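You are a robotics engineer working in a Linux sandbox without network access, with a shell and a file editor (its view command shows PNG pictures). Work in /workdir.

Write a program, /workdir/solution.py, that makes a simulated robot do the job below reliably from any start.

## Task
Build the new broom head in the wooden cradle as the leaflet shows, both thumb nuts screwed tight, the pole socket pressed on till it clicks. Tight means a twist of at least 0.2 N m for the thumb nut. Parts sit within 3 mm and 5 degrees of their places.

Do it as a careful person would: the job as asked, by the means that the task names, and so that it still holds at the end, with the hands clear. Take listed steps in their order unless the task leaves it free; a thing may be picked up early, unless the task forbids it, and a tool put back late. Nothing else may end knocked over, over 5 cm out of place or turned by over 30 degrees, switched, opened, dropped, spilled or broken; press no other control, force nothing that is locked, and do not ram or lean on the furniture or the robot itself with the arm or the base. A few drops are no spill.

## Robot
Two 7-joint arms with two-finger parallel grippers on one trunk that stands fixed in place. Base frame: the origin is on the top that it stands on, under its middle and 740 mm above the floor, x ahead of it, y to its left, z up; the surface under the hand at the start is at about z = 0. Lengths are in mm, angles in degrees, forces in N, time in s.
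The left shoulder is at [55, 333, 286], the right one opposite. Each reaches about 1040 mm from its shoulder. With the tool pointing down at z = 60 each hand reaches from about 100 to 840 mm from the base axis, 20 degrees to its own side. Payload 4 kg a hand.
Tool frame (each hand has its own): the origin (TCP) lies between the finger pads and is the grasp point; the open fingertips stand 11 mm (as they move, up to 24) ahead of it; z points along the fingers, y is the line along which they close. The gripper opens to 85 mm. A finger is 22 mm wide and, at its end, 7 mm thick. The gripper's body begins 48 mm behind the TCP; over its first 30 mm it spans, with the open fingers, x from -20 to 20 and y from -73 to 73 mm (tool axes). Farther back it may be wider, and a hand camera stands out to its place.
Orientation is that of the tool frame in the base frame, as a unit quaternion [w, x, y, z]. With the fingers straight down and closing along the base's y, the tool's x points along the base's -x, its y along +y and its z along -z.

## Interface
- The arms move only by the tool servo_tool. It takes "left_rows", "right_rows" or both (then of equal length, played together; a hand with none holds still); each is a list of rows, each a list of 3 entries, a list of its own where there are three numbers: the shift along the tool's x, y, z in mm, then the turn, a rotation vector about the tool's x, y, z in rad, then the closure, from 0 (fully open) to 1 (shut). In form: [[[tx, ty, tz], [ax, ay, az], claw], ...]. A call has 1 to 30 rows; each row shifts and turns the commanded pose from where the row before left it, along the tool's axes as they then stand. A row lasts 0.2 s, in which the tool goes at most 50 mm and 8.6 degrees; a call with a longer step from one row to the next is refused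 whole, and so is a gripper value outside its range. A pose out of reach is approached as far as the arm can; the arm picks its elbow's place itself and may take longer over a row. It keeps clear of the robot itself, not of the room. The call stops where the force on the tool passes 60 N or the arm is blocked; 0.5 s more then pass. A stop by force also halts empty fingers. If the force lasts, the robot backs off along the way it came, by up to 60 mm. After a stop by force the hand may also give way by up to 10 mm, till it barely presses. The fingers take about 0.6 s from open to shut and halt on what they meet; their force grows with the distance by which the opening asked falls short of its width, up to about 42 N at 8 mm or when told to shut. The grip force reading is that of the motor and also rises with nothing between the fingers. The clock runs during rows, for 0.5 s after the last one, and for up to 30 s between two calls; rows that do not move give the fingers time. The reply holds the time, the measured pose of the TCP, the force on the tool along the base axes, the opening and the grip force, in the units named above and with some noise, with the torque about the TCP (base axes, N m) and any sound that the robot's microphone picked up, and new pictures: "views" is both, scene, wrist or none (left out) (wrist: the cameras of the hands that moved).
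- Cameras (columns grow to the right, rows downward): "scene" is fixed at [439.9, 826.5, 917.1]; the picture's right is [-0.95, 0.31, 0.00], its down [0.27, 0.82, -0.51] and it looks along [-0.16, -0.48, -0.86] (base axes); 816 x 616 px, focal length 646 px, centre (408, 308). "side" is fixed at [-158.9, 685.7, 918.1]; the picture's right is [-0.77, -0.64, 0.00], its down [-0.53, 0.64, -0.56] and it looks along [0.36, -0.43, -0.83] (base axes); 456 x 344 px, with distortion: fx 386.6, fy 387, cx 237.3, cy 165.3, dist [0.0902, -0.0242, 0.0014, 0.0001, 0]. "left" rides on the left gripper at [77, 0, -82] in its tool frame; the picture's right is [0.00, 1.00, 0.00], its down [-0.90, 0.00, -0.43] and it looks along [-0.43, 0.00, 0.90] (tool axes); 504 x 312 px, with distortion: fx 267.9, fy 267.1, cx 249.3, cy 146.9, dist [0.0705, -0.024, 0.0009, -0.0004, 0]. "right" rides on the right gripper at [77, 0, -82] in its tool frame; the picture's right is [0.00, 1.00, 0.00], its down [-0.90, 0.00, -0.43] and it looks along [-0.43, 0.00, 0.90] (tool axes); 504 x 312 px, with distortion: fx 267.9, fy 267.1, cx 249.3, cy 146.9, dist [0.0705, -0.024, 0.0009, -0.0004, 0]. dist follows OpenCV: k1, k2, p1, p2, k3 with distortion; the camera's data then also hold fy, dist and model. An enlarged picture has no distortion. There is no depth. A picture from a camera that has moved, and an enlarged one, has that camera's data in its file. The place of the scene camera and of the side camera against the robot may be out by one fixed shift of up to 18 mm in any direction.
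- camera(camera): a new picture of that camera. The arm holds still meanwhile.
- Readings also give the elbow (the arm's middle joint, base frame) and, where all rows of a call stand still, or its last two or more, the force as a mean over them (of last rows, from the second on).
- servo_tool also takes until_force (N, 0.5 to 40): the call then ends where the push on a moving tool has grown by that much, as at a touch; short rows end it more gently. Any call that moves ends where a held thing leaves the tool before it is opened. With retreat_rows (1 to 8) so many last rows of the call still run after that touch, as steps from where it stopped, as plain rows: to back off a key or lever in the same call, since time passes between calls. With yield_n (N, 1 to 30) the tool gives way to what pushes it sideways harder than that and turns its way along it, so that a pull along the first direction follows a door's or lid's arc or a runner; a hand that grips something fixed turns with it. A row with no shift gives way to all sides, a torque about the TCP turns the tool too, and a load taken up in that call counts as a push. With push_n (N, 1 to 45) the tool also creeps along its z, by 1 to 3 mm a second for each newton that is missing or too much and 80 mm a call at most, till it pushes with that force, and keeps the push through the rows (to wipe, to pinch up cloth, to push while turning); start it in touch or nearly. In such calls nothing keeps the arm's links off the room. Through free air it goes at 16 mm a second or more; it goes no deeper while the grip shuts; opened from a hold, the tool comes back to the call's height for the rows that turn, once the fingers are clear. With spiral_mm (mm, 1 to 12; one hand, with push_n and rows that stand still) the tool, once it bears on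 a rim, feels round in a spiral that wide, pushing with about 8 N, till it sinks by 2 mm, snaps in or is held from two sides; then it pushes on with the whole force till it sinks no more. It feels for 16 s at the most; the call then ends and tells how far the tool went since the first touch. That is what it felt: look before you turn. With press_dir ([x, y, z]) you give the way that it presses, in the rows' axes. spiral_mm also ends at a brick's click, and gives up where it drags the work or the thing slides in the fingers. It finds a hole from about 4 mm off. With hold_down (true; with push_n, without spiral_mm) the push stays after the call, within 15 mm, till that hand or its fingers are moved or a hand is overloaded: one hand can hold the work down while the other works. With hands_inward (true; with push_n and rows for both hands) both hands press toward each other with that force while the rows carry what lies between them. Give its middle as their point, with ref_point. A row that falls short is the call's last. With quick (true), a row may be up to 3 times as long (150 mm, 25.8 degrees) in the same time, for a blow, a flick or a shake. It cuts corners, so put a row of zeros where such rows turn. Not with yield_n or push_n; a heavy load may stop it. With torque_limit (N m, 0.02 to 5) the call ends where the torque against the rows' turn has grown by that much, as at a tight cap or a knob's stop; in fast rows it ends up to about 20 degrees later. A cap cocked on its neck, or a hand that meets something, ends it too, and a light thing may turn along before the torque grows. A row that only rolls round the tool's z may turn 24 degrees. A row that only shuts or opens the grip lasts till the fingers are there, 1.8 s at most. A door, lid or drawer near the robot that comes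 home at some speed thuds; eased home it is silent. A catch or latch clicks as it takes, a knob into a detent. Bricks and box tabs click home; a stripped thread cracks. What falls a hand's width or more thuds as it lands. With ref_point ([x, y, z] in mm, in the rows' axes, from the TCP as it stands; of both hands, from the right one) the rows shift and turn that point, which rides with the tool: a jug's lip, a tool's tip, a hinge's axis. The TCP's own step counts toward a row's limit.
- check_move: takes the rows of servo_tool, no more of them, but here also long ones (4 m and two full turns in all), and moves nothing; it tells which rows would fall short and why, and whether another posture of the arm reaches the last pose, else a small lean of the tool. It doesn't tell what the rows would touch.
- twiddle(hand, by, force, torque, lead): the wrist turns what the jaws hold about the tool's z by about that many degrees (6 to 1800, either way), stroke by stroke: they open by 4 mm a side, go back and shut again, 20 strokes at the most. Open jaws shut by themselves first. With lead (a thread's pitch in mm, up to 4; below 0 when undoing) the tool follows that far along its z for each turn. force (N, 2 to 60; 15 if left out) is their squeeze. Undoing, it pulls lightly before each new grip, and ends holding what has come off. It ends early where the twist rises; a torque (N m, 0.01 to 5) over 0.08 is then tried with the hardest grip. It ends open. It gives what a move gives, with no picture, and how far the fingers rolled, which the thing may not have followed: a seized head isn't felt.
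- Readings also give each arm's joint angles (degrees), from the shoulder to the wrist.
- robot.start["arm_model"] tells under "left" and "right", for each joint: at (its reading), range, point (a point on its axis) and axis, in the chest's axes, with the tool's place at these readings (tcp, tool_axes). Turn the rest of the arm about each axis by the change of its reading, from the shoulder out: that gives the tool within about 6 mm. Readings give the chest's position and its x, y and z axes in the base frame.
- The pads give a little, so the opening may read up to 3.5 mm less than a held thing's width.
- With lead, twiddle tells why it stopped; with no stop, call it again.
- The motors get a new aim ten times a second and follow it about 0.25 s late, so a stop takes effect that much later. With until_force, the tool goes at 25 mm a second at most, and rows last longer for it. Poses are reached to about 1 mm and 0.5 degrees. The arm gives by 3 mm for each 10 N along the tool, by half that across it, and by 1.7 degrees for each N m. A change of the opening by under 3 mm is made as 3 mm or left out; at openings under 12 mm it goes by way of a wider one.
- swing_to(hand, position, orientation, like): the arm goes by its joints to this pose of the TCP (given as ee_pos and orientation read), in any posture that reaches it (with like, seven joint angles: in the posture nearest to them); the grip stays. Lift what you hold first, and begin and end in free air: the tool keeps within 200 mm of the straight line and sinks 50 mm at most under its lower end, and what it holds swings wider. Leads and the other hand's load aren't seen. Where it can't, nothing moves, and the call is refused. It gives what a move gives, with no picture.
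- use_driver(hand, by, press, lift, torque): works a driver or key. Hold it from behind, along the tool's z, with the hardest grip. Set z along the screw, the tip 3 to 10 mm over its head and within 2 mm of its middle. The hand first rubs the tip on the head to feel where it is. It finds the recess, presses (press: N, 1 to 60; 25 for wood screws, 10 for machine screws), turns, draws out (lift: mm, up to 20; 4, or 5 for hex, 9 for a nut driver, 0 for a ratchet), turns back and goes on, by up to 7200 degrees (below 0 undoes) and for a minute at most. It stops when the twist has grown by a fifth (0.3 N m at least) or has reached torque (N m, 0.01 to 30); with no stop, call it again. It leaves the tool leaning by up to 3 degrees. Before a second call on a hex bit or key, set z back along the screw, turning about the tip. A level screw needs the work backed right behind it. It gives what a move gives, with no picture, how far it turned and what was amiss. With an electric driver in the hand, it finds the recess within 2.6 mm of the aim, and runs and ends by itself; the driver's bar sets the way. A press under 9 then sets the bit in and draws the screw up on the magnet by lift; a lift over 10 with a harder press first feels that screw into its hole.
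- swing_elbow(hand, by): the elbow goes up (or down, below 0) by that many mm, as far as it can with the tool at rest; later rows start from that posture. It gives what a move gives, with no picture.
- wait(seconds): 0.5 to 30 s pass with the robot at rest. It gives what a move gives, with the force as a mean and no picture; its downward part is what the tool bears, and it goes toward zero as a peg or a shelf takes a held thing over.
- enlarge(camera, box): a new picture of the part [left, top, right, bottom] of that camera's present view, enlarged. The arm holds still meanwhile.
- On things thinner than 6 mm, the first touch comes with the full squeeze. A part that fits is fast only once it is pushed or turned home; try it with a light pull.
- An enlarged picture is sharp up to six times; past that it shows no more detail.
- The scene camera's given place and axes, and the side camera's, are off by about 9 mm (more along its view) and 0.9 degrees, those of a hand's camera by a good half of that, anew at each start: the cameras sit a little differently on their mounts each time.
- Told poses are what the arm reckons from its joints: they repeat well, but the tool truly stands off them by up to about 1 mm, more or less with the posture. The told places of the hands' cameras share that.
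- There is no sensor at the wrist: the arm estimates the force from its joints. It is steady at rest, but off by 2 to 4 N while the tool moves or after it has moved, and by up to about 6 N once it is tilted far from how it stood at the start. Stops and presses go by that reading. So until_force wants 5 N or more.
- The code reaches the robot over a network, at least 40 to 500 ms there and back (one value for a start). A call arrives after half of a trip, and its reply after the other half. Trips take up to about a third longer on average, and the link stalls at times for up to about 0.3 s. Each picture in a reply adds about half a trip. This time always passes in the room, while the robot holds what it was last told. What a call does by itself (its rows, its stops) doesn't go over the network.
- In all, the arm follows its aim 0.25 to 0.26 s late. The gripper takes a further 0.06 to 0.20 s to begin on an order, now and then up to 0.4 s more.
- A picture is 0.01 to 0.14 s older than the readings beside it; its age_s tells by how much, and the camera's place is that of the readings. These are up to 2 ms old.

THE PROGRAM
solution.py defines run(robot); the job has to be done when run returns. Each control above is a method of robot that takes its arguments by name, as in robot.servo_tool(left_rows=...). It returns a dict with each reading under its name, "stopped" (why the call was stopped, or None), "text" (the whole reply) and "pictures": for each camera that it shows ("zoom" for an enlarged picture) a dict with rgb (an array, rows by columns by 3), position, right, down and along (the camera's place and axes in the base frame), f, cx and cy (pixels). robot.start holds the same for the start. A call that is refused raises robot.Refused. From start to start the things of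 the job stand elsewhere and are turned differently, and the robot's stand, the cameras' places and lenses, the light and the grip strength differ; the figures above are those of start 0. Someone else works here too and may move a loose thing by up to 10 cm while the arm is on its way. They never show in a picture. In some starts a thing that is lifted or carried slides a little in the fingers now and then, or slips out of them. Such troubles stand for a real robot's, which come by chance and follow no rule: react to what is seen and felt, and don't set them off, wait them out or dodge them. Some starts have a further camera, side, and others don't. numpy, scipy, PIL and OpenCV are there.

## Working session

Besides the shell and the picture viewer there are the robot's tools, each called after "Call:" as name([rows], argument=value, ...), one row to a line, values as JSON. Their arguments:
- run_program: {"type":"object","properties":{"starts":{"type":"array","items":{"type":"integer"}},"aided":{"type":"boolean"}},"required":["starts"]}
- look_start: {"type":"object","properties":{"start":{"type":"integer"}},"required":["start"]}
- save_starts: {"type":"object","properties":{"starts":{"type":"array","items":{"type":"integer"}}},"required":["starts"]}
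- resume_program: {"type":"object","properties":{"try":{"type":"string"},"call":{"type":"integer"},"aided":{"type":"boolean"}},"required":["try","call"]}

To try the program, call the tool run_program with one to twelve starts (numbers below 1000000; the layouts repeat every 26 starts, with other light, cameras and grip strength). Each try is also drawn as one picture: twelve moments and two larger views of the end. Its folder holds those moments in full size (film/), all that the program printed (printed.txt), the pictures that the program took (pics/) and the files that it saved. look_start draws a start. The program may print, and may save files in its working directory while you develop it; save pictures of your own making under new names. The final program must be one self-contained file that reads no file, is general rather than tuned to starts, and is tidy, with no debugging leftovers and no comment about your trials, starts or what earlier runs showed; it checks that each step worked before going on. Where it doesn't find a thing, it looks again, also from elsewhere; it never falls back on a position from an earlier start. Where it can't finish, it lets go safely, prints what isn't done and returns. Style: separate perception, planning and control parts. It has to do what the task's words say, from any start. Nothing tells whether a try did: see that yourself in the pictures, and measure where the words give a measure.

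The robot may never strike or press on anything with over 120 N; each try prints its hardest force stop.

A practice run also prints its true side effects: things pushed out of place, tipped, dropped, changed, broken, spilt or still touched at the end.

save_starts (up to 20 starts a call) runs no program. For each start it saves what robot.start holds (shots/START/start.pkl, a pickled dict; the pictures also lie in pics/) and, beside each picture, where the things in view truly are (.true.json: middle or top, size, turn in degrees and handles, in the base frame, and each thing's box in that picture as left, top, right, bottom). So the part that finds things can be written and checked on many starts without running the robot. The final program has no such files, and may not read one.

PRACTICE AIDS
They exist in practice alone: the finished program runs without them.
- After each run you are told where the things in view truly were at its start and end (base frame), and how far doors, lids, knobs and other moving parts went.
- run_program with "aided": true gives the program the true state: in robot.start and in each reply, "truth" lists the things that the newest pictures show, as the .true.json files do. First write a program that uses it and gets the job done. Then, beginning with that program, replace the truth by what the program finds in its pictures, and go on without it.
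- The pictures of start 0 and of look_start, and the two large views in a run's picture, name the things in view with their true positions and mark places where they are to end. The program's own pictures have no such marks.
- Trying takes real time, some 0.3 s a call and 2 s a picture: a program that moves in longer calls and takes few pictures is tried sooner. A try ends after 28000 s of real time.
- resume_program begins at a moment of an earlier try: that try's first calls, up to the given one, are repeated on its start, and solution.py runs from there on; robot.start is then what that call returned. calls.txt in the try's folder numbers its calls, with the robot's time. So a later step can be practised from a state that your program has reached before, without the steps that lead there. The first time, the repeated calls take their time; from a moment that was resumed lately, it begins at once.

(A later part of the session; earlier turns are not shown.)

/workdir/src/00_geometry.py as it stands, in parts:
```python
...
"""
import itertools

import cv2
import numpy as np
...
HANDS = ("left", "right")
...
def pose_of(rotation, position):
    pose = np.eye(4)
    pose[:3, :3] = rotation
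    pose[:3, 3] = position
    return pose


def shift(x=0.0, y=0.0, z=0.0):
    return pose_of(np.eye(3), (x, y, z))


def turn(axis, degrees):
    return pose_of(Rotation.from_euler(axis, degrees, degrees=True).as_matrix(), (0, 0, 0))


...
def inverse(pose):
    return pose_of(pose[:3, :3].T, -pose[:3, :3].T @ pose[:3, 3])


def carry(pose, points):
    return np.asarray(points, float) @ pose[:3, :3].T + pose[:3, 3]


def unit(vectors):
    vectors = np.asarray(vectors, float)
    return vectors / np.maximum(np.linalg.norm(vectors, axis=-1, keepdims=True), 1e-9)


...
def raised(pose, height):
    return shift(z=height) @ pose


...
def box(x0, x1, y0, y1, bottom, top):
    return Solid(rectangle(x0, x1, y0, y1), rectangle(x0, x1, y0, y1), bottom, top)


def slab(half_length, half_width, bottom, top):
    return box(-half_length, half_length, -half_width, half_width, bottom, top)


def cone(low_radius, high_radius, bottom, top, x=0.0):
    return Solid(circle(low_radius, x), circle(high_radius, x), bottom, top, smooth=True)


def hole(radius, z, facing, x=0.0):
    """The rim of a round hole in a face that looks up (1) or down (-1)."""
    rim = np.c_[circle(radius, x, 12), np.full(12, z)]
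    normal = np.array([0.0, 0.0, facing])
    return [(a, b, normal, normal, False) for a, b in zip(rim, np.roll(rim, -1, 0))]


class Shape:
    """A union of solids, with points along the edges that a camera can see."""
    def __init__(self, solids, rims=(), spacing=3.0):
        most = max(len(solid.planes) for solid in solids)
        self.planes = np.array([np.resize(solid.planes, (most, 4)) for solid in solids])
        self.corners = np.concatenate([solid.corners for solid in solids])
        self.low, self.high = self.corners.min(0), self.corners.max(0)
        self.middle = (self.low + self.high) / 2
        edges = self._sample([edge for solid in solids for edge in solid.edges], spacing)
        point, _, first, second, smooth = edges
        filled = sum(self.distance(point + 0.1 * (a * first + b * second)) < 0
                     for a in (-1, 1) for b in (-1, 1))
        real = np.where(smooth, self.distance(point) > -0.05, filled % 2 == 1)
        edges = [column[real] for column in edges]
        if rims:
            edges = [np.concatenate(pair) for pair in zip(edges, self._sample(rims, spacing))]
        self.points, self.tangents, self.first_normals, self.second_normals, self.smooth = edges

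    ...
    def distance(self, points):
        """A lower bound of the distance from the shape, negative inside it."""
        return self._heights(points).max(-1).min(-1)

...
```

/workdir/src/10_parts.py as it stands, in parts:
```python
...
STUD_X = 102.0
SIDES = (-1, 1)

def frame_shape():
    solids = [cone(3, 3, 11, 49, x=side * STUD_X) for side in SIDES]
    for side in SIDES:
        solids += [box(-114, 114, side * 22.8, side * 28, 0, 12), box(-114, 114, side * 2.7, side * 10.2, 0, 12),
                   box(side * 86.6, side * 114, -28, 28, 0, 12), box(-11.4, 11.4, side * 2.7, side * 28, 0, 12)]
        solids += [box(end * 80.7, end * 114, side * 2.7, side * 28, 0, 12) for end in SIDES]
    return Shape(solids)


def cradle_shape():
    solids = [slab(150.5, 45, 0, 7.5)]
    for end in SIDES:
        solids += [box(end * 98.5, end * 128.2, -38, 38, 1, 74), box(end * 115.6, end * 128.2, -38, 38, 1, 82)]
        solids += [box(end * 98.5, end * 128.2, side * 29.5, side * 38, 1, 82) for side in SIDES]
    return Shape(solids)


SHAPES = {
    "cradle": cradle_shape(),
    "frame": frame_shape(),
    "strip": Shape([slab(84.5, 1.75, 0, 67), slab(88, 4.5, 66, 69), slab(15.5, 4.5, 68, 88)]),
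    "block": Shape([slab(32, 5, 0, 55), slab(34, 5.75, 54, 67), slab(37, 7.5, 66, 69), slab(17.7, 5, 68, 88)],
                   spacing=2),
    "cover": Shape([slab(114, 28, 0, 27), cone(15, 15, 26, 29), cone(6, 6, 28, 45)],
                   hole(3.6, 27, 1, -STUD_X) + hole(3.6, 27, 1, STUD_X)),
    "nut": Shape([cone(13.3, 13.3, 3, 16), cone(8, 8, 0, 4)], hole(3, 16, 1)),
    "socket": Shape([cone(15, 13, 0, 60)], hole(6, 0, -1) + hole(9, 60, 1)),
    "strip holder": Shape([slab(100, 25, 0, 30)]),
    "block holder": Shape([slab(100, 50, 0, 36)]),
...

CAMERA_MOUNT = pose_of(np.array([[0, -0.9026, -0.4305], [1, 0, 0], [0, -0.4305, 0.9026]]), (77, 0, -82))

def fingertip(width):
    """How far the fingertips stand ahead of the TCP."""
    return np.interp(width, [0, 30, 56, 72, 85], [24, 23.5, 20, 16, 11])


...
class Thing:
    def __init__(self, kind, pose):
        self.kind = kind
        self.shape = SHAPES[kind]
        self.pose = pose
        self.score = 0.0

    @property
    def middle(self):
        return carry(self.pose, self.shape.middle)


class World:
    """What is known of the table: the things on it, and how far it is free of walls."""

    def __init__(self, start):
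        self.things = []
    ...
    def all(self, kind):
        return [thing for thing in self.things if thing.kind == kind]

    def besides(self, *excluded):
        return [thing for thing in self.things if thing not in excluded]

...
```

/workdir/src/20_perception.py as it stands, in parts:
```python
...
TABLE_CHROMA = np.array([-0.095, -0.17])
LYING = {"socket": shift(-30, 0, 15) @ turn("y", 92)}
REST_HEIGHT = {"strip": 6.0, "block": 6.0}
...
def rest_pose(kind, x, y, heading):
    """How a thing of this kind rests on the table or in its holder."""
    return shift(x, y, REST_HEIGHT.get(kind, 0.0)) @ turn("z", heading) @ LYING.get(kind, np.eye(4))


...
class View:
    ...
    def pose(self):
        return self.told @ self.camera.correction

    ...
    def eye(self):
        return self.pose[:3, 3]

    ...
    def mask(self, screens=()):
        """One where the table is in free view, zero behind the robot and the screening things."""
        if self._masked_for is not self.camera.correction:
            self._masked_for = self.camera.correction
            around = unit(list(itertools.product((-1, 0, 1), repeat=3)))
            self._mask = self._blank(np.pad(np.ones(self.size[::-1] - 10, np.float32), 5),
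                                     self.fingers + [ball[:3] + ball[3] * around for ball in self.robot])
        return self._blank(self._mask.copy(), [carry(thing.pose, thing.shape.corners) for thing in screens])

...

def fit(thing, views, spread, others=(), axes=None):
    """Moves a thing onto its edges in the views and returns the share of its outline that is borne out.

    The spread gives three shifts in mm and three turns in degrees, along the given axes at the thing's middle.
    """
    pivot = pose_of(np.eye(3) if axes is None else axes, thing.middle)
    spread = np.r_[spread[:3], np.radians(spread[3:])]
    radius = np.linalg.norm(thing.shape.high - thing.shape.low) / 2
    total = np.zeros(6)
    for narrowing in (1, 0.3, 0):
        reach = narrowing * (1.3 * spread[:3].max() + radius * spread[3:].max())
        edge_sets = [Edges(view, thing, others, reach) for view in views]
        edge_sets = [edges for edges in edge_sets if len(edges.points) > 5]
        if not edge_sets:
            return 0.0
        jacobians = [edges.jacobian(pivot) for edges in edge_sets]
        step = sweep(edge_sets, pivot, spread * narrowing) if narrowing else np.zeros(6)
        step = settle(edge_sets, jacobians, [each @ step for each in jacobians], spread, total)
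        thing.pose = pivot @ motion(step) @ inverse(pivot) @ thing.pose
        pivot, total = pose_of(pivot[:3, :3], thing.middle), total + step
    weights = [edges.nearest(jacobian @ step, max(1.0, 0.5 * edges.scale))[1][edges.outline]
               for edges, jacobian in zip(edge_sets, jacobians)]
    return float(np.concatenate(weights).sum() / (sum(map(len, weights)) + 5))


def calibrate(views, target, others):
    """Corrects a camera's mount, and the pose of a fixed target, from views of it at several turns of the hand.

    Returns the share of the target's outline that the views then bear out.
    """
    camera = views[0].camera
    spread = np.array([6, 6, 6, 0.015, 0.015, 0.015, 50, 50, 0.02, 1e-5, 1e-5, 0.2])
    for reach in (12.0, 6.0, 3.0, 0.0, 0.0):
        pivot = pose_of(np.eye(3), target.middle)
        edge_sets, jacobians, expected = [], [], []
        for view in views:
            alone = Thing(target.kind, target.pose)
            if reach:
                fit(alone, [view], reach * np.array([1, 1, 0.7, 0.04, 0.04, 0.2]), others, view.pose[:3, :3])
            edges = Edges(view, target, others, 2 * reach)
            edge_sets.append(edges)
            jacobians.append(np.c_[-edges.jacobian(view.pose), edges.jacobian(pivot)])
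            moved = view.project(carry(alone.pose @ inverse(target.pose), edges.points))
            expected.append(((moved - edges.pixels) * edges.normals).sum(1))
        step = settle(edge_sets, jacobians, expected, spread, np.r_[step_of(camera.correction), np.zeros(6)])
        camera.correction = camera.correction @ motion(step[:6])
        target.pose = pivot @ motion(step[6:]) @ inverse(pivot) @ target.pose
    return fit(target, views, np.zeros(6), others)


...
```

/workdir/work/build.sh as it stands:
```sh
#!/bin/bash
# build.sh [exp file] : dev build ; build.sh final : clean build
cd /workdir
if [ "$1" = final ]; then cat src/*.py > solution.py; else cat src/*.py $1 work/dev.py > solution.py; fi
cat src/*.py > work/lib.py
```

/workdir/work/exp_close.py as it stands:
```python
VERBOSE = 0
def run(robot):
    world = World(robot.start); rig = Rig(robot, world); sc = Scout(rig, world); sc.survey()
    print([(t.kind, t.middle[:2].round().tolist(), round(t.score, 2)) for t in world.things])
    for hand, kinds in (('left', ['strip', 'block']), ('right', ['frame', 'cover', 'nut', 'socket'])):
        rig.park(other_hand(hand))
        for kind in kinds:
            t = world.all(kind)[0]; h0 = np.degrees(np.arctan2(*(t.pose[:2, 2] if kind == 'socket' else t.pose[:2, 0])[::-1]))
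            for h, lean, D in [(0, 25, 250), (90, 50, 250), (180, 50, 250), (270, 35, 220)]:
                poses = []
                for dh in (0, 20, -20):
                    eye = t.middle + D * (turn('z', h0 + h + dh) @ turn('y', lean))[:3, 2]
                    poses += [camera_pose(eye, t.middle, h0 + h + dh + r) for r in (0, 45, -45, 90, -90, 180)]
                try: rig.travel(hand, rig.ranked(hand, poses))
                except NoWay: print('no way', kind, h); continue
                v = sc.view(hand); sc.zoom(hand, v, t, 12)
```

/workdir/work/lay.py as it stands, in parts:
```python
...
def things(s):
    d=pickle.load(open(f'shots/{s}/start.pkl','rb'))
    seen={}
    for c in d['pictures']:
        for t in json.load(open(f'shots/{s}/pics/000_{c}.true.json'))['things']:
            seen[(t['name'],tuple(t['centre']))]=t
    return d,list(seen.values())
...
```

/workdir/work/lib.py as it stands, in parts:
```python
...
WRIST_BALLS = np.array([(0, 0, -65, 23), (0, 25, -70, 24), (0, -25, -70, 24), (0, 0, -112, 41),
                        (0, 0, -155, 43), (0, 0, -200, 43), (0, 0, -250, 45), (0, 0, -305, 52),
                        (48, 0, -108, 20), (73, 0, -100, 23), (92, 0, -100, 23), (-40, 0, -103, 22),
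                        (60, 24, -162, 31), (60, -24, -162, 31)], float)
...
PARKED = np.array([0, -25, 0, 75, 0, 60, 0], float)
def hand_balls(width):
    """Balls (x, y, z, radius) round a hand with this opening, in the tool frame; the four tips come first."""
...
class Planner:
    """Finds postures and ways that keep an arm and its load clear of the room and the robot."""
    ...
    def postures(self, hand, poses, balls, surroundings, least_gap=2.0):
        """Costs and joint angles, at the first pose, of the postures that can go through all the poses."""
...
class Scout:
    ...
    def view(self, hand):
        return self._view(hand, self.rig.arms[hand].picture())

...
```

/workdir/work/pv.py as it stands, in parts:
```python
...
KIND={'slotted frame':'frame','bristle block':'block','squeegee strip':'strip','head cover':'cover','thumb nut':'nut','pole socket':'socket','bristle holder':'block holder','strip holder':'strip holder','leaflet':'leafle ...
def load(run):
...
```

View /workdir/work/m.png

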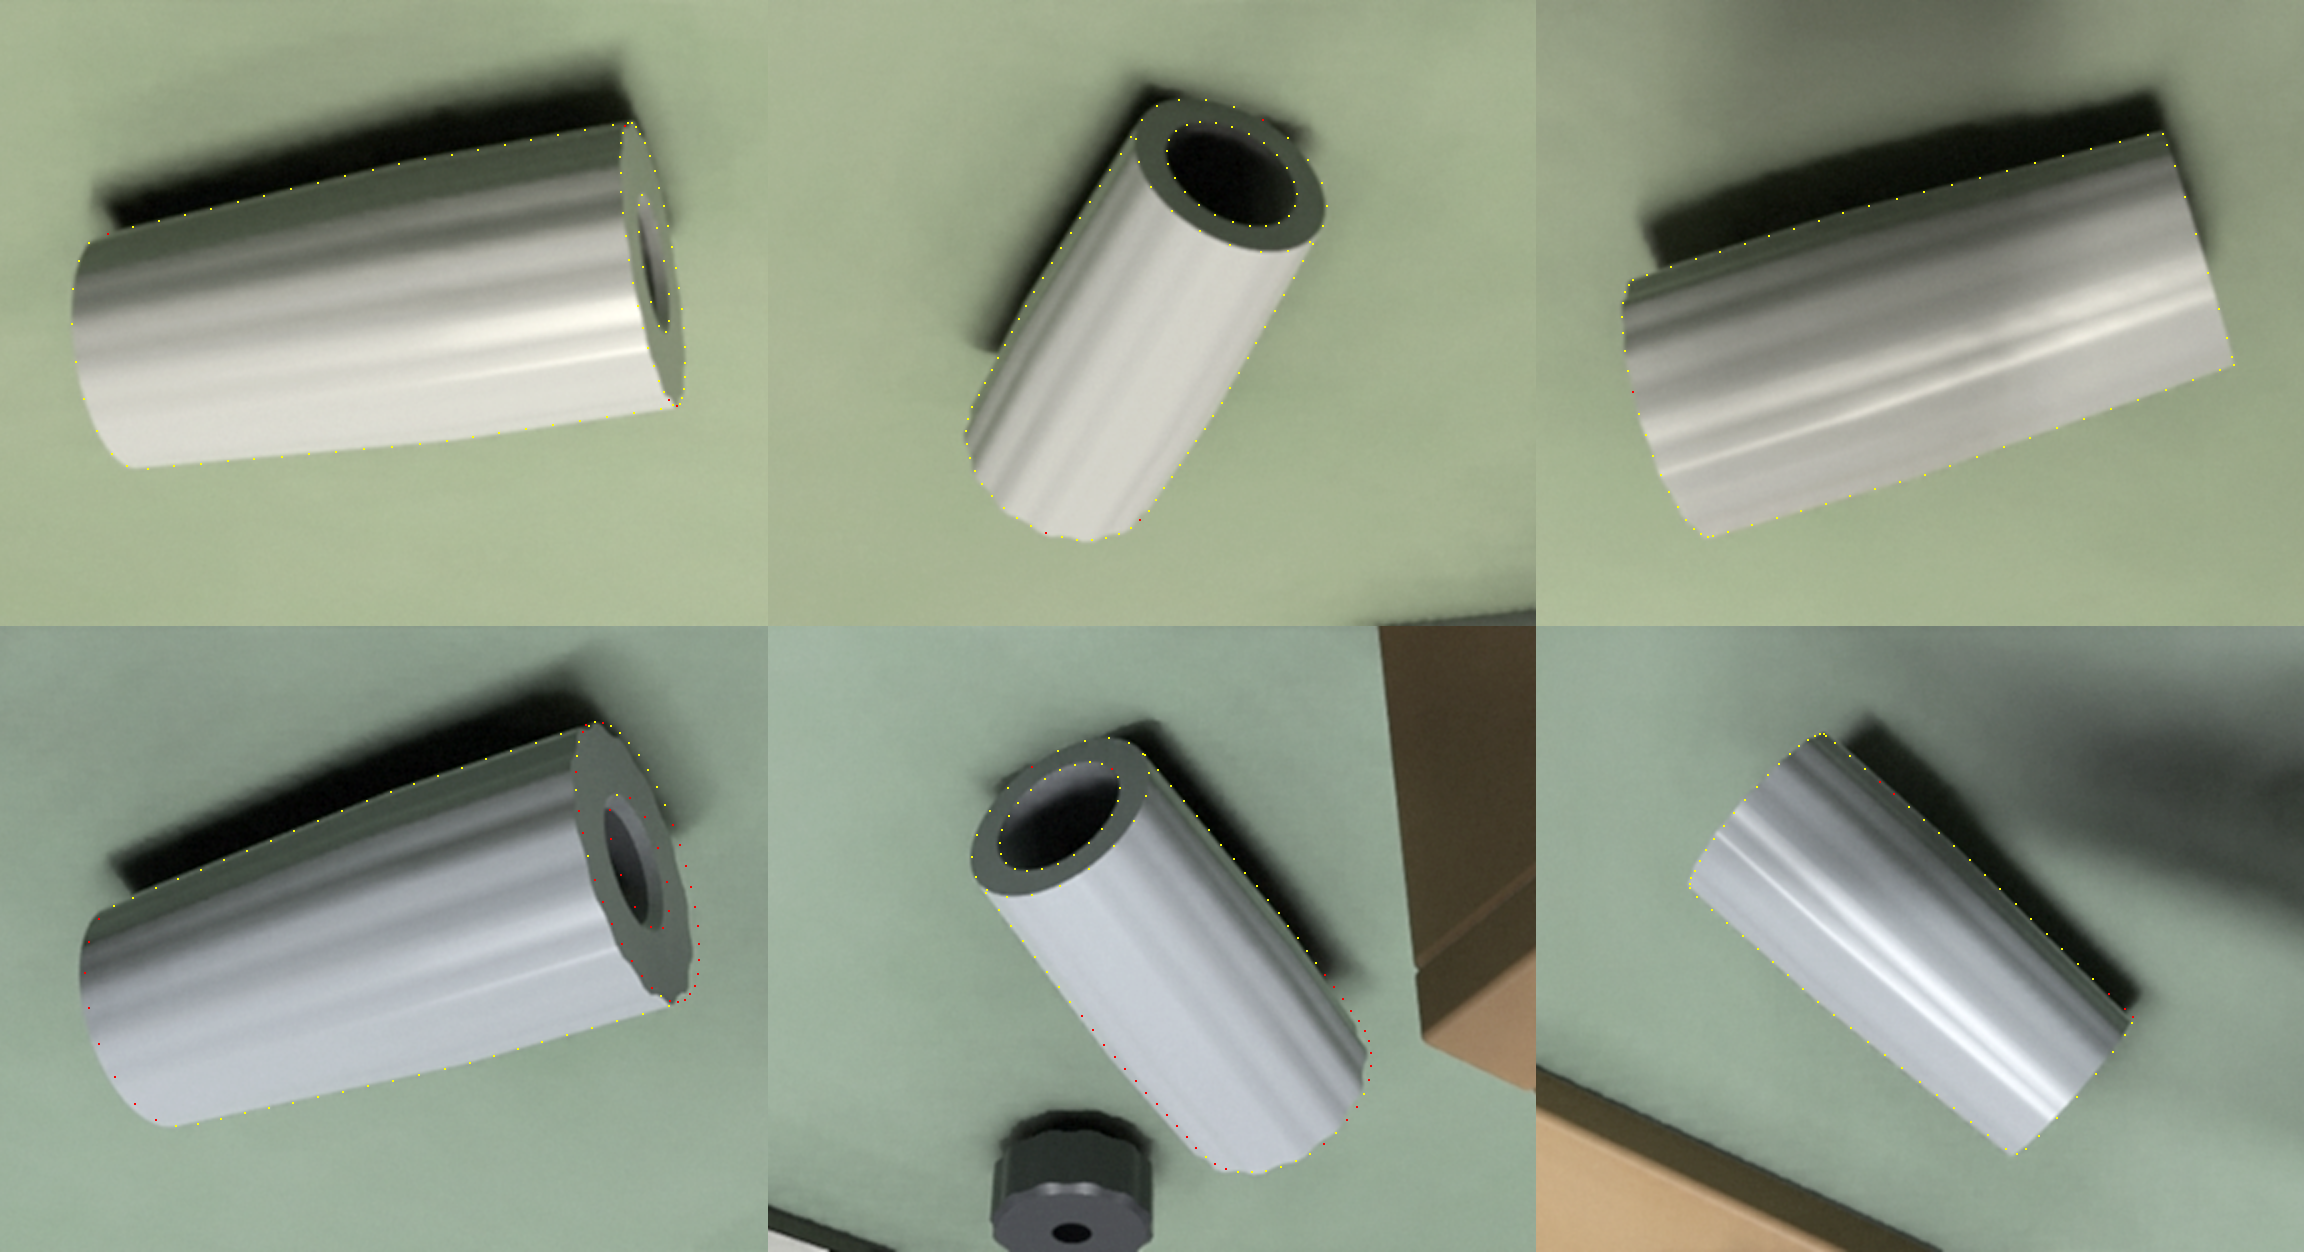

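```bash
cd /workdir
python3 - <<'EOF'
import pickle,numpy as np
for r in ('006_start0','007_start0'):
    L=pickle.load(open(f'/workdir/runs/{r}/log.pkl','rb'))
    for n,k,o in L:
        if n=='twiddle': print(r,k,o['right_joint angles'][6],o['right_ee_pos'],o['right_moment'],o['stopped'],o.get('fingers rolled'),o.get('strokes'))
print([k for k in L[-3][2]]); print(L[0][2]['pictures']['right']['right'],L[0][2]['pictures']['right']['position'],L[0][2]['right_orientation'])
for n,k,o in L:
    if n=='twiddle': t=o
print(t['text'])
EOF
```

```text
007_start0 {'hand': 'right', 'by': 1800, 'force': 20, 'torque': 0.4, 'lead': 1} -172.4 [298.4, 208.7, 140.1] [-0.06, -0.12, -0.16] None 940.0 6
007_start0 {'hand': 'right', 'by': 1800, 'force': 20, 'torque': 0.4, 'lead': 1} -172.0 [298.1, 208.0, 138.6] [0.03, -0.16, -0.11] None 900.0 6
007_start0 {'hand': 'right', 'by': 1800, 'force': 20, 'torque': 0.4, 'lead': 1} -94.1 [299.0, 206.3, 137.9] [-0.21, 0.07, -0.08] the twist at the wrist rose to the torque asked for 322.0 4
['stopped', 'text', '6.84 times; it has an f, cx and cy of its own', 'truth', 'pictures']Traceback (most recent call last):
  File "<stdin>", line 6, in <module>
KeyError: 'right'
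```

```bash
cd /workdir && python3 - <<'EOF'
import pickle,numpy as np
L=pickle.load(open('/workdir/runs/007_start0/log.pkl','rb'))
for i,(n,k,o) in enumerate(L):
    if n=='twiddle': t=o; print(L[i-1][2].get('right_joint angles'))
print(t['text'])
L=pickle.load(open('/workdir/runs/010_start4/log.pkl','rb'))
print({k:v for k,v in L[7][2]['pictures']['left'].items() if k!='rgb'})
EOF
```

```text
None
None
None
clock: 269.5
left_ee_pos: [199.8, 619.8, 329.7]
left_orientation: [0.001, 0.001, 1.0, -0.003]
left_ft_force: [1.7, -0.9, 0.6]
left_mean force: [1.64, -0.96, 0.55]
left_moment: [0.05, 0.27, 0.25]
left_gripper_width: 72.3
left_grip_force: 0.0
left_joint angles: [-53.6, 1.9, 11.5, 100.5, -0.6, 77.9, -114.6]
left_elbow: [64.2, 345.0, 706.0]
right_ee_pos: [299.0, 206.3, 137.9]
right_orientation: [-0.001, 0.962, -0.274, 0.01]
right_ft_force: [0.1, 1.5, -0.5]
right_mean force: [0.19, 1.37, -0.44]
right_moment: [-0.21, 0.07, -0.08]
right_gripper_width: 39.3
right_grip_force: 0.1
right_joint angles: [71.0, 45.7, 9.0, 69.5, -5.9, 65.0, -94.1]
right_elbow: [163.8, -47.0, 578.9]
chest position: [-0.1, 0.0, 285.8]
chest axes: [[1.0, 0.0, 0.0], [0.0, 1.0, 0.0], [0.0, 0.0, 1.0]]
fingers rolled: 322.0
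strokes: 4
stopped: the twist at the wrist rose to the torque asked for
{'position': array([339.6, 229.5, 519.7]), 'right': array([-0.3833, -0.8188, -0.4275]), 'down': array([-0.9223,  0.3645,  0.1288]), 'along': array([ 0.0504,  0.4436, -0.8948]), 'f': 267.9, 'cx': 249.3, 'cy': 146.9, 'fy': 267.1, 'dist': array([ 0.0705, -0.024 ,  0.0009, -0.0004,  0.    ]), 'model': 'radial', 'age_s': 0.016}
```

```bash
cd /workdir && python3 - <<'EOF'
p='src/10_parts.py'; s=open(p).read()
a=s.index('def frame_shape'); b=s.index('    "strip holder"')
s=s[:a]+'''def frame_shape():
    solids = [cone(2.9, 2.9, 11, 49, x=side * STUD_X) for side in SIDES]
    for side in SIDES:
        solids += [box(-114, 114, side * 22.7, side * 28, 0, 11.8), box(-114, 114, side * 2.5, side * 10.4, 0, 11.8),
                   box(side * 86.5, side * 114, -28, 28, 0, 11.8), box(-11.6, 11.6, side * 2.5, side * 28, 0, 11.8)]
        solids += [box(end * 80.6, end * 114, side * 2.5, side * 28, 0, 11.8) for end in SIDES]
    return Shape(solids)


def cradle_shape():
    solids = [slab(151, 45.5, 0, 8)]
    for end in SIDES:
        solids += [box(end * 98.7, end * 128.3, -37.9, 37.9, 1, 73.5), box(end * 115.8, end * 128.3, -37.9, 37.9, 1, 81.7)]
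        solids += [box(end * 98.7, end * 128.3, side * 29.5, side * 37.9, 1, 81.7) for side in SIDES]
    return Shape(solids)


SHAPES = {
    "cradle": cradle_shape(),
    "frame": frame_shape(),
    "strip": Shape([slab(85.4, 1.75, 0, 68), slab(88, 4.4, 67, 70), slab(15.7, 4.3, 69, 87.7)]),
    "block": Shape([slab(32.2, 4.4, 0, 55), slab(33.7, 5.55, 54.3, 68), slab(36.9, 7.4, 67, 70),
                    slab(17.7, 4.75, 69, 87.6)], spacing=2),
    "cover": Shape([slab(114.2, 28, 0, 25.9), cone(15, 15, 25, 28.8), cone(5.4, 5.4, 28, 45.4)],
                   hole(3.7, 25.9, 1, -STUD_X) + hole(3.7, 25.9, 1, STUD_X)),
    "nut": Shape([cone(13.3, 13.3, 1.2, 15.8), cone(8, 8, 0, 2)], hole(3.3, 15.8, 1) + hole(3.3, 0, -1), spacing=2),
    "socket": Shape([cone(15, 15, 0, 26), cone(15, 13.2, 26, 60)], hole(7.4, 0, -1) + hole(9.1, 60, 1)),
'''+s[b:]
a=s.index('CAMERA_MOUNT =')
s=s[:a]+'''# Where each kind of part belongs: the part that carries it, and its places on that part.
SEATS = {"frame": ("cradle", [(0, 0, 74)]),
         "strip": ("frame", [(0, 0, -54.5)]),
         "block": ("frame", [(46.1 * end, 16.5 * side, -54.5) for end in SIDES for side in SIDES]),
         "cover": ("frame", [(0, 0, 12)]),
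         "nut": ("frame", [(STUD_X * end, 0, 38) for end in SIDES]),
         "socket": ("cover", [(0, 0, 29)])}
ROUND = ("nut", "socket")


class Grip(NamedTuple):
    """A place on a part for the pads."""
    point: tuple
    width: float
    floor: float  # the fingertips stay above this height on the part
    cost: float = 0.0
    across: tuple = (0, 1, 0)


GRIPS = {"frame": [Grip((x, 0, 6), 56, 2.5, abs(x) / 20) for x in (0, -35, 35)],
         "strip": [Grip((0, 0, 80), 8.8, 72.5)],
         "block": [Grip((0, 0, 80), 9.9, 72.5)],
         "cover": [Grip((x, 0, 14), 56, 4, abs(x) / 20) for x in (0, -35, 35)],
         "nut": [Grip((0, 0, 9), 26.8, 2.5)],
         "socket": [Grip((0, 0, 24), 30, 4)]}

'''+s[a:]
s=s.replace('''        self.score = 0.0

    @property
    def middle(self):
        return carry(self.pose, self.shape.middle)
''','''        self.score = 0.0
        self.seated = False

    @property
    def middle(self):
        return carry(self.pose, self.shape.middle)

    @property
    def corners(self):
        return carry(self.pose, self.shape.corners)
''')
s=s.replace('''    def besides(self, *excluded):''','''    def loose(self, kind):
        return [thing for thing in self.all(kind) if not thing.seated]

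    def besides(self, *excluded):''')
open(p,'w').write(s)
p='src/00_geometry.py'; s=open(p).read()
s=s.replace("import itertools\n","import itertools\nfrom typing import NamedTuple\n",1)
s=s.replace("for solid in solids for edge in solid.edges], spacing)","for solid in solids for edge in solid.edges], spacing)")
open(p,'w').write(s)
p='src/20_perception.py'; s=open(p).read()
s=s.replace('shift(-30, 0, 15) @ turn("y", 92)','shift(0, 0, 14.8) @ turn("y", 92.5) @ shift(z=-30)')
s=s.replace("[carry(thing.pose, thing.shape.corners) for thing in screens]","[thing.corners for thing in screens]")
s=s.replace('''def fit(thing, views, spread, others=(), axes=None):''','''def fit(thing, views, spread, others=(), pivot=None):''')
s=s.replace('''    The spread gives three shifts in mm and three turns in degrees, along the given axes at the thing's middle.
    """
    pivot = pose_of(np.eye(3) if axes is None else axes, thing.middle)
''','''    The spread gives three shifts in mm and three turns in degrees, in the pivot's axes or else the base's.
    """
    pivot = shift(*thing.middle) if pivot is None else pivot
''')
s=s.replace("        pivot, total = pose_of(pivot[:3, :3], thing.middle), total + step\n","        pivot, total = pivot @ shift(*step[:3]), total + step\n")
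s=s.replace("fit(alone, [view], reach * np.array([1, 1, 0.7, 0.04, 0.04, 0.2]), others, view.pose[:3, :3])",
"fit(alone, [view], reach * np.array([1, 1, 0.7, 0.04, 0.04, 0.2]), others,\n                    pose_of(view.pose[:3, :3], target.middle))")
s=s.replace("pivot = pose_of(np.eye(3), target.middle)","pivot = shift(*target.middle)")
open(p,'w').write(s)
EOF
cat > src/35_grasps.py <<'EOF'
LOOK_BACK = 125.0
CARRY_HEIGHT = 25.0
# How far a part has to be above its seat to be free of it.
SEAT_DEPTH = {"frame": 8, "strip": 67, "block": 67, "cover": 37, "nut": 11, "socket": 17}


class Transfer(NamedTuple):
    """A way to take a part to its seat: the tool's pose on the part, and the posture to start from."""
    cost: float
    hand: str
    grasp: np.ndarray
    width: float
    joints: np.ndarray


def opening_for(width):
    return min(width + 22, 85.0)


def closing_directions(thing, grip):
    """The lines along which the fingers may close on a thing as it lies."""
    axis = thing.pose[:3, 2]
    if thing.kind not in ROUND:
        across = thing.pose[:3, :3] @ grip.across
    elif abs(axis[2]) < 0.7:
        across = unit(np.cross(axis, (0, 0, 1)))
    else:
        return [thing.pose[:3, :3] @ turn("z", heading)[:3, 0] for heading in range(0, 360, 30)]
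    return [across, -across] if abs(across[2]) < 0.6 else []


def grasps(thing):
    """Ways to hold a thing as it lies: cost, the tool's pose on the thing, and the width there."""
    found = []
    for grip in GRIPS[thing.kind]:
        point = carry(thing.pose, grip.point)
        for across, tilt in itertools.product(closing_directions(thing, grip), range(-60, 61, 15)):
            ahead = unit(np.cross(across, (0, 0, -1)))
            tips = pose_of(np.c_[ahead, across, np.cross(ahead, across)], point) @ turn("y", tilt)
            depths = np.arange(12, -4, -0.5)
            corners = carry(tips, [[(x, 0, depth) for x in (-11, 11)] for depth in depths])
            free = ((corners[..., 2] > 2.5) & (carry(inverse(thing.pose), corners)[..., 2] > grip.floor)).all(1)
            grasp = inverse(thing.pose) @ tips @ shift(z=depths[free.argmax()] - fingertip(grip.width))
            lean = np.degrees(np.arccos(np.clip(-grasp[2, 2], -1, 1)))
            if free.any() and lean < 93 and clear_of(thing, grasp):
                found.append((grip.cost + (tilt / 22) ** 2 + (lean / 22) ** 2, grasp, grip.width))
    return sorted(found, key=lambda option: option[0])


def clear_of(thing, grasp):
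    return (thing.shape.distance(carry(grasp, WRIST_BALLS[:, :3])) > WRIST_BALLS[:, 3]).all()


def lifted(thing, grasp, world):
    """The tool's pose when the thing has been raised over what stands round it."""
    near = [other for other in world.besides(thing)
            if other.kind not in ("leaflet", "carton") and other.shape.distance(
                carry(inverse(other.pose), thing.corners)).min() < 45]
    level = max([0.0] + [other.corners[:, 2].max() for other in near]) + CARRY_HEIGHT
    return raised(thing.pose @ grasp, max(level - thing.corners[:, 2].min(), 40))


def seat_variants(kind, seat):
    """The poses in which a part fills a seat."""
    return [seat @ turn("z", heading) for heading in range(0, 360, 30 if kind in ROUND else 180)]


def hover_height(kind):
    return SEAT_DEPTH[kind] + (50 if kind in ("strip", "block") else 35)


def seat_postures(planner, hand, kind, pose, grasp, width, surroundings):
    """Costs and joint angles, above the seat, of the postures that can put a part down in this pose."""
    tool = pose @ grasp
    poses = [raised(tool, hover_height(kind)), tool, tool @ shift(z=-LOOK_BACK)]
    return planner.postures(hand, poses, hand_balls(width + 10), surroundings)


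def plan_transfers(planner, thing, seat, hand_costs):
    """The easiest ways to take a thing to a seat, the best first."""
    transfers, seat_costs = [], {}
    surroundings = {hand: planner.surroundings(hand, PARKED, [thing]) for hand in HANDS}

    def seat_cost(hand, pose, grasp, width):
        key = (hand, *np.round(pose @ grasp * [5, 5, 5, 0.2]).flat)
        if key not in seat_costs:
            costs = seat_postures(planner, hand, thing.kind, pose, grasp, width, surroundings[hand])[0]
            seat_costs[key] = costs.min(initial=np.inf)
        return seat_costs[key]

    for grasp_cost, grasp, width in grasps(thing):
        if len(transfers) > 2 and grasp_cost > transfers[0].cost:
            break
        tool = thing.pose @ grasp
        poses = [tool @ shift(z=-LOOK_BACK), tool, lifted(thing, grasp, planner.world)]
        for hand in HANDS:
            costs, joints = planner.postures(hand, poses, hand_balls(opening_for(width)), surroundings[hand])
            if len(costs):
                cost = grasp_cost + hand_costs[hand] + costs.min()
                cost += min(seat_cost(hand, pose, grasp, width) for pose in seat_variants(thing.kind, seat))
                if np.isfinite(cost):
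                    transfers.append(Transfer(cost, hand, grasp, width, joints[costs.argmin()]))
        transfers.sort(key=lambda transfer: transfer.cost)
    return transfers


EOF
work/build.sh work/exp_close.py; cat > work/lw.py <<'EOF'
"""worlds from the truth of saved starts"""
from pv import *
def truth_world(s):
    st=pickle.load(open(f'/workdir/shots/{s}/start.pkl','rb'));seen={}
    for f in glob.glob(f'/workdir/shots/{s}/pics/*.true.json'):
        d=json.load(open(f))
        for t in (d if isinstance(d,list) else d['things']): seen[(t['name'],tuple(t['centre']))]=t
    w=World(st);w.floor=0
    for t in seen.values():
        if t['name'] in KIND: w.things.append(Thing(KIND[t['name']],rest_pose(KIND[t['name']],*t['centre'][:2],t.get('yaw',t.get('turn')))))
    return st,w
EOF
cd work; python3 - <<'EOF'
from lw import *
for s in range(20):
    st,w=truth_world(s)
    print(s,len(w.things),[(t.kind,t.middle[:2].round().astype(int).tolist()) for t in w.things if t.kind in('leaflet','carton')])
EOF
cat lay.py | head -30
```

```text
0 14 [('leaflet', [619, 311]), ('carton', [660, -130])]
1 12 [('leaflet', [624, -90])]
2 14 [('leaflet', [611, 228]), ('carton', [660, -130])]
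3 14 [('leaflet', [625, -70]), ('carton', [660, -530])]
4 14 [('leaflet', [563, 313]), ('carton', [610, -180])]
5 14 [('leaflet', [604, -90]), ('carton', [660, -530])]
6 14 [('carton', [660, -530]), ('leaflet', [624, -90])]
7 14 [('leaflet', [612, -52]), ('carton', [660, -530])]
8 13 [('leaflet', [624, 210])]
9 13 [('leaflet', [624, 210])]
10 13 [('leaflet', [588, 235])]
11 13 [('leaflet', [627, -68])]
12 13 [('leaflet', [627, -22]), ('carton', [660, -480])]
13 13 [('leaflet', [612, -41]), ('carton', [660, -530])]
14 13 [('leaflet', [613, -16]), ('carton', [660, -530])]
15 13 [('leaflet', [602, -76])]
16 13 [('leaflet', [518, 196]), ('carton', [560, -230])]
17 13 [('leaflet', [595, 286])]
18 14 [('carton', [660, -530]), ('leaflet', [624, -154])]
19 13 [('leaflet', [566, -37])]
import cv2, numpy as np, pickle, json,sys
def things(s):
    d=pickle.load(open(f'shots/{s}/start.pkl','rb'))
    seen={}
    for c in d['pictures']:
        for t in json.load(open(f'shots/{s}/pics/000_{c}.true.json'))['things']:
            seen[(t['name'],tuple(t['centre']))]=t
    return d,list(seen.values())
if __name__=='__main__':
    col={'slotted frame':(200,200,200),'bristle block':(0,200,0),'squeegee strip':(0,128,255),'head cover':(255,100,0),'thumb nut':(255,0,255),'pole socket':(255,255,0),'bristle holder':(50,100,150),'strip holder':(50,100,150),'leaflet':(255,255,255),'refill carton':(0,100,0)}
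    L=[];k=0.27
    P=lambda x,y:(int((850-y)*k),int((760-x)*k))
    for s in range(20):
        d,T=things(s)
        im=np.full((int(860*k),int(1600*k),3),30,np.uint8)
        for t in T:
            sz=t['size'];a=np.radians(t['yaw'])
            if t['name']=='pole socket': sz=[30,30]
            u=np.array([np.cos(a),np.sin(a)]);v=np.array([-u[1],u[0]])
            pts=[P(*(np.array(t['centre'][:2])+u*i*sz[0]/2+v*j*sz[1]/2)) for i,j in((1,1),(1,-1),(-1,-1),(-1,1))]
            cv2.polylines(im,[np.array(pts)],True,col.get(t['name'],(0,0,255)),1)
        for c in((60,330),(60,-330),(0,0)): cv2.circle(im,P(*c),int(47*k),(150,150,150),1)
        for h in('left','right'): cv2.drawMarker(im,P(*d[h+'_ee_pos'][:2]),(0,0,255),0,8)
        cv2.putText(im,str(s),(5,20),0,.7,(0,255,255),2)
        cv2.rectangle(im,(0,0),(im.shape[1]-1,im.shape[0]-1),(90,90,90))
        L.append(im)
    cv2.imwrite('work/lay.png',np.vstack([np.hstack(L[i*4:i*4+4]) for i in range(5)]))
```

```bash
cd /workdir/work; cat >> lw.py <<'EOF'
def full_world(s):
    st,w=truth_world(s)
    A=s in (0,2,4,8,9,10,16,17)
    c=w.all('carton')[0].middle[:2] if w.all('carton') else np.array([660,-130 if A else -530])
    if s==19: c=np.array([610,-480])
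    if not w.all('carton'): w.things.append(Thing('carton',rest_pose('carton',*c,-96)))
    w.things.append(Thing('cradle',rest_pose('cradle',c[0]-360,c[1]+440,-90)))
    w.back=c[0]+80-25; w.right=c[1]-290+20; w.left=c[1]+1110-20
    return st,w
def seats(w,kind):
    base,places=SEATS[kind]
    b=[t for t in w.all(base) if t.seated or base=='cradle'][0]
    return [b.pose@shift(*p) for p in places]
if __name__=='__main__':
  for s in range(20):
    st,w=full_world(s);pl=Planner(st,w);out=[];t0=time.time()
    for kind in SEATS:
        for seat in seats(w,kind):
            t=(w.loose(kind)or[None])[0]
            if t is None: out.append(kind+'?');continue
            tr=plan_transfers(pl,t,seat,dict(left=0,right=0))
            if tr:
                b=tr[0];tilt=np.degrees(np.arccos(np.clip(-(t.pose@b.grasp)[2,2],-1,1)))
                out.append(f'{kind[:2]}:{b.hand[0]}{b.cost:.1f}'+(f'/{tilt:.0f}' if tilt>1 else ''))
            else: out.append(f'{kind}:NONE{t.middle[:2].round()}')
            t.pose=seat;t.seated=True
    print(s,*out,round(time.time()-t0))
EOF
python3 lw.py
```

```text
0 fr:r4.6/15 st:l3.4 bl:l7.0/15 bl:l4.9 bl:l6.9/15 bl:l5.9/15 co:r3.8/15 nu:l4.2 nu:l4.2 socket:NONE[531.  52.] 8
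1 fr:r0.0 st:r3.2 bl:r6.9/15 bl:r4.9 bl:r6.2 bl:r4.9 co:r3.8/15 nu:r4.2 nu:l4.2 so:r21.5/15 7
2 fr:l4.8/15 st:l3.4 bl:l6.8/15 bl:l4.9 bl:l6.9 bl:l4.9 co:l3.7 nu:l7.5/15 nu:r4.2 so:l15.1/60 6
3 fr:r0.0 st:l3.2 bl:r6.1 bl:l4.9 bl:r6.1 bl:r4.9 co:l3.8/15 nu:r4.2 nu:r5.2/15 socket:NONE[ 362. -336.] 6
4 fr:r0.1 st:l4.1/15 bl:l9.7/30 bl:l6.7/15 bl:l6.7/15 bl:l5.9/15 co:r3.4 nu:l4.9/15 nu:r4.5 socket:NONE[356. 156.] 6
5 fr:l0.9/15 st:l3.2 bl:r6.1 bl:r4.9 bl:r6.1 bl:r4.9 co:l5.4 nu:l5.5 nu:l4.7 so:r13.2/30 7
6 fr:l0.0 st:l3.2 bl:r6.1 bl:r4.9 bl:r6.1 bl:r4.9 co:l5.4 nu:r5.2/15 nu:r4.2 so:r12.0/45 6
7 fr:r0.6 st:l3.2 bl:r6.0 bl:r4.9 bl:r6.2 bl:r4.9 co:r5.9/15 nu:r4.8 nu:r4.3 so:r14.1/45 7
8 fr:l0.7 st:l3.4 bl:l7.0/15 bl:l8.5/15 bl:l10.9/30 bl:r7.9/15 co:r5.0/15 nu:l4.2 nu:r4.2 so:l17.8/15 8
9 fr:l0.7 st:l3.4 bl:l6.9/15 bl:l5.1 bl:l9.4/30 bl:l6.8/15 co:l12.8/30 nu:r5.9/15 nu:r4.2 socket:NONE[234. 118.] 6
10 fr:l2.3/15 st:l3.4 bl:l7.0/15 bl:l4.9 bl:l20.0/45 block:NONE[341. 430.] co:l3.8/15 nu:l4.2 nu:l4.2 so:l18.0/15 8
11 fr:l0.0 st:l3.2 bl:r6.5 bl:l4.9 bl:r5.9 bl:l4.9 co:r3.3 nu:r4.2 nu:l5.0/15 so:l11.2/45 8
12 fr:l0.0 st:r3.2 bl:r6.0 bl:r4.9 bl:r6.0 bl:l4.9 co:r3.1 nu:l5.2/15 nu:r4.3 so:l18.2/15 7
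13 fr:l0.0 st:l3.2 bl:r6.7 bl:r5.3 bl:r6.1 bl:r4.9 co:r4.5/15 nu:l4.6 nu:r4.5 so:l18.4/15 7
14 fr:l5.0 st:l3.2 bl:r6.1 bl:r4.9 bl:r6.1 bl:r4.9 co:r4.5/15 nu:l5.8/15 nu:r4.3 socket:NONE[ 384. -243.] 8
15 fr:l0.1 st:l3.2 bl:r7.6 bl:r5.0 bl:r6.2 bl:r4.9 co:l4.8 nu:l4.2 nu:r4.2 so:r12.5/45 7
16 fr:r1.5 st:l4.1/15 bl:l9.5/30 bl:l7.3/15 bl:l8.2/15 bl:l5.9/15 co:l4.1/15 nu:r4.9/15 nu:r8.2/15 socket:NONE[ 113. -186.] 6
17 fr:r2.9 st:l3.4 bl:l7.1/15 bl:l4.9 bl:l7.2/15 bl:l5.9/15 co:l3.6 nu:l4.2 nu:r4.2 so:r15.6/60 10
18 fr:l0.5 st:l3.2 bl:r6.2 bl:l4.9 bl:r6.1 bl:l4.9 co:r3.8/15 nu:l4.4 nu:l5.6/15 so:l15.1/30 7
19 fr:r0.0 st:l3.2 bl:r7.0/15 bl:r5.5 bl:r6.1 bl:r4.9 co:l3.4 nu:l8.5/15 nu:l4.2 socket:NONE[ 297. -221.] 6
```

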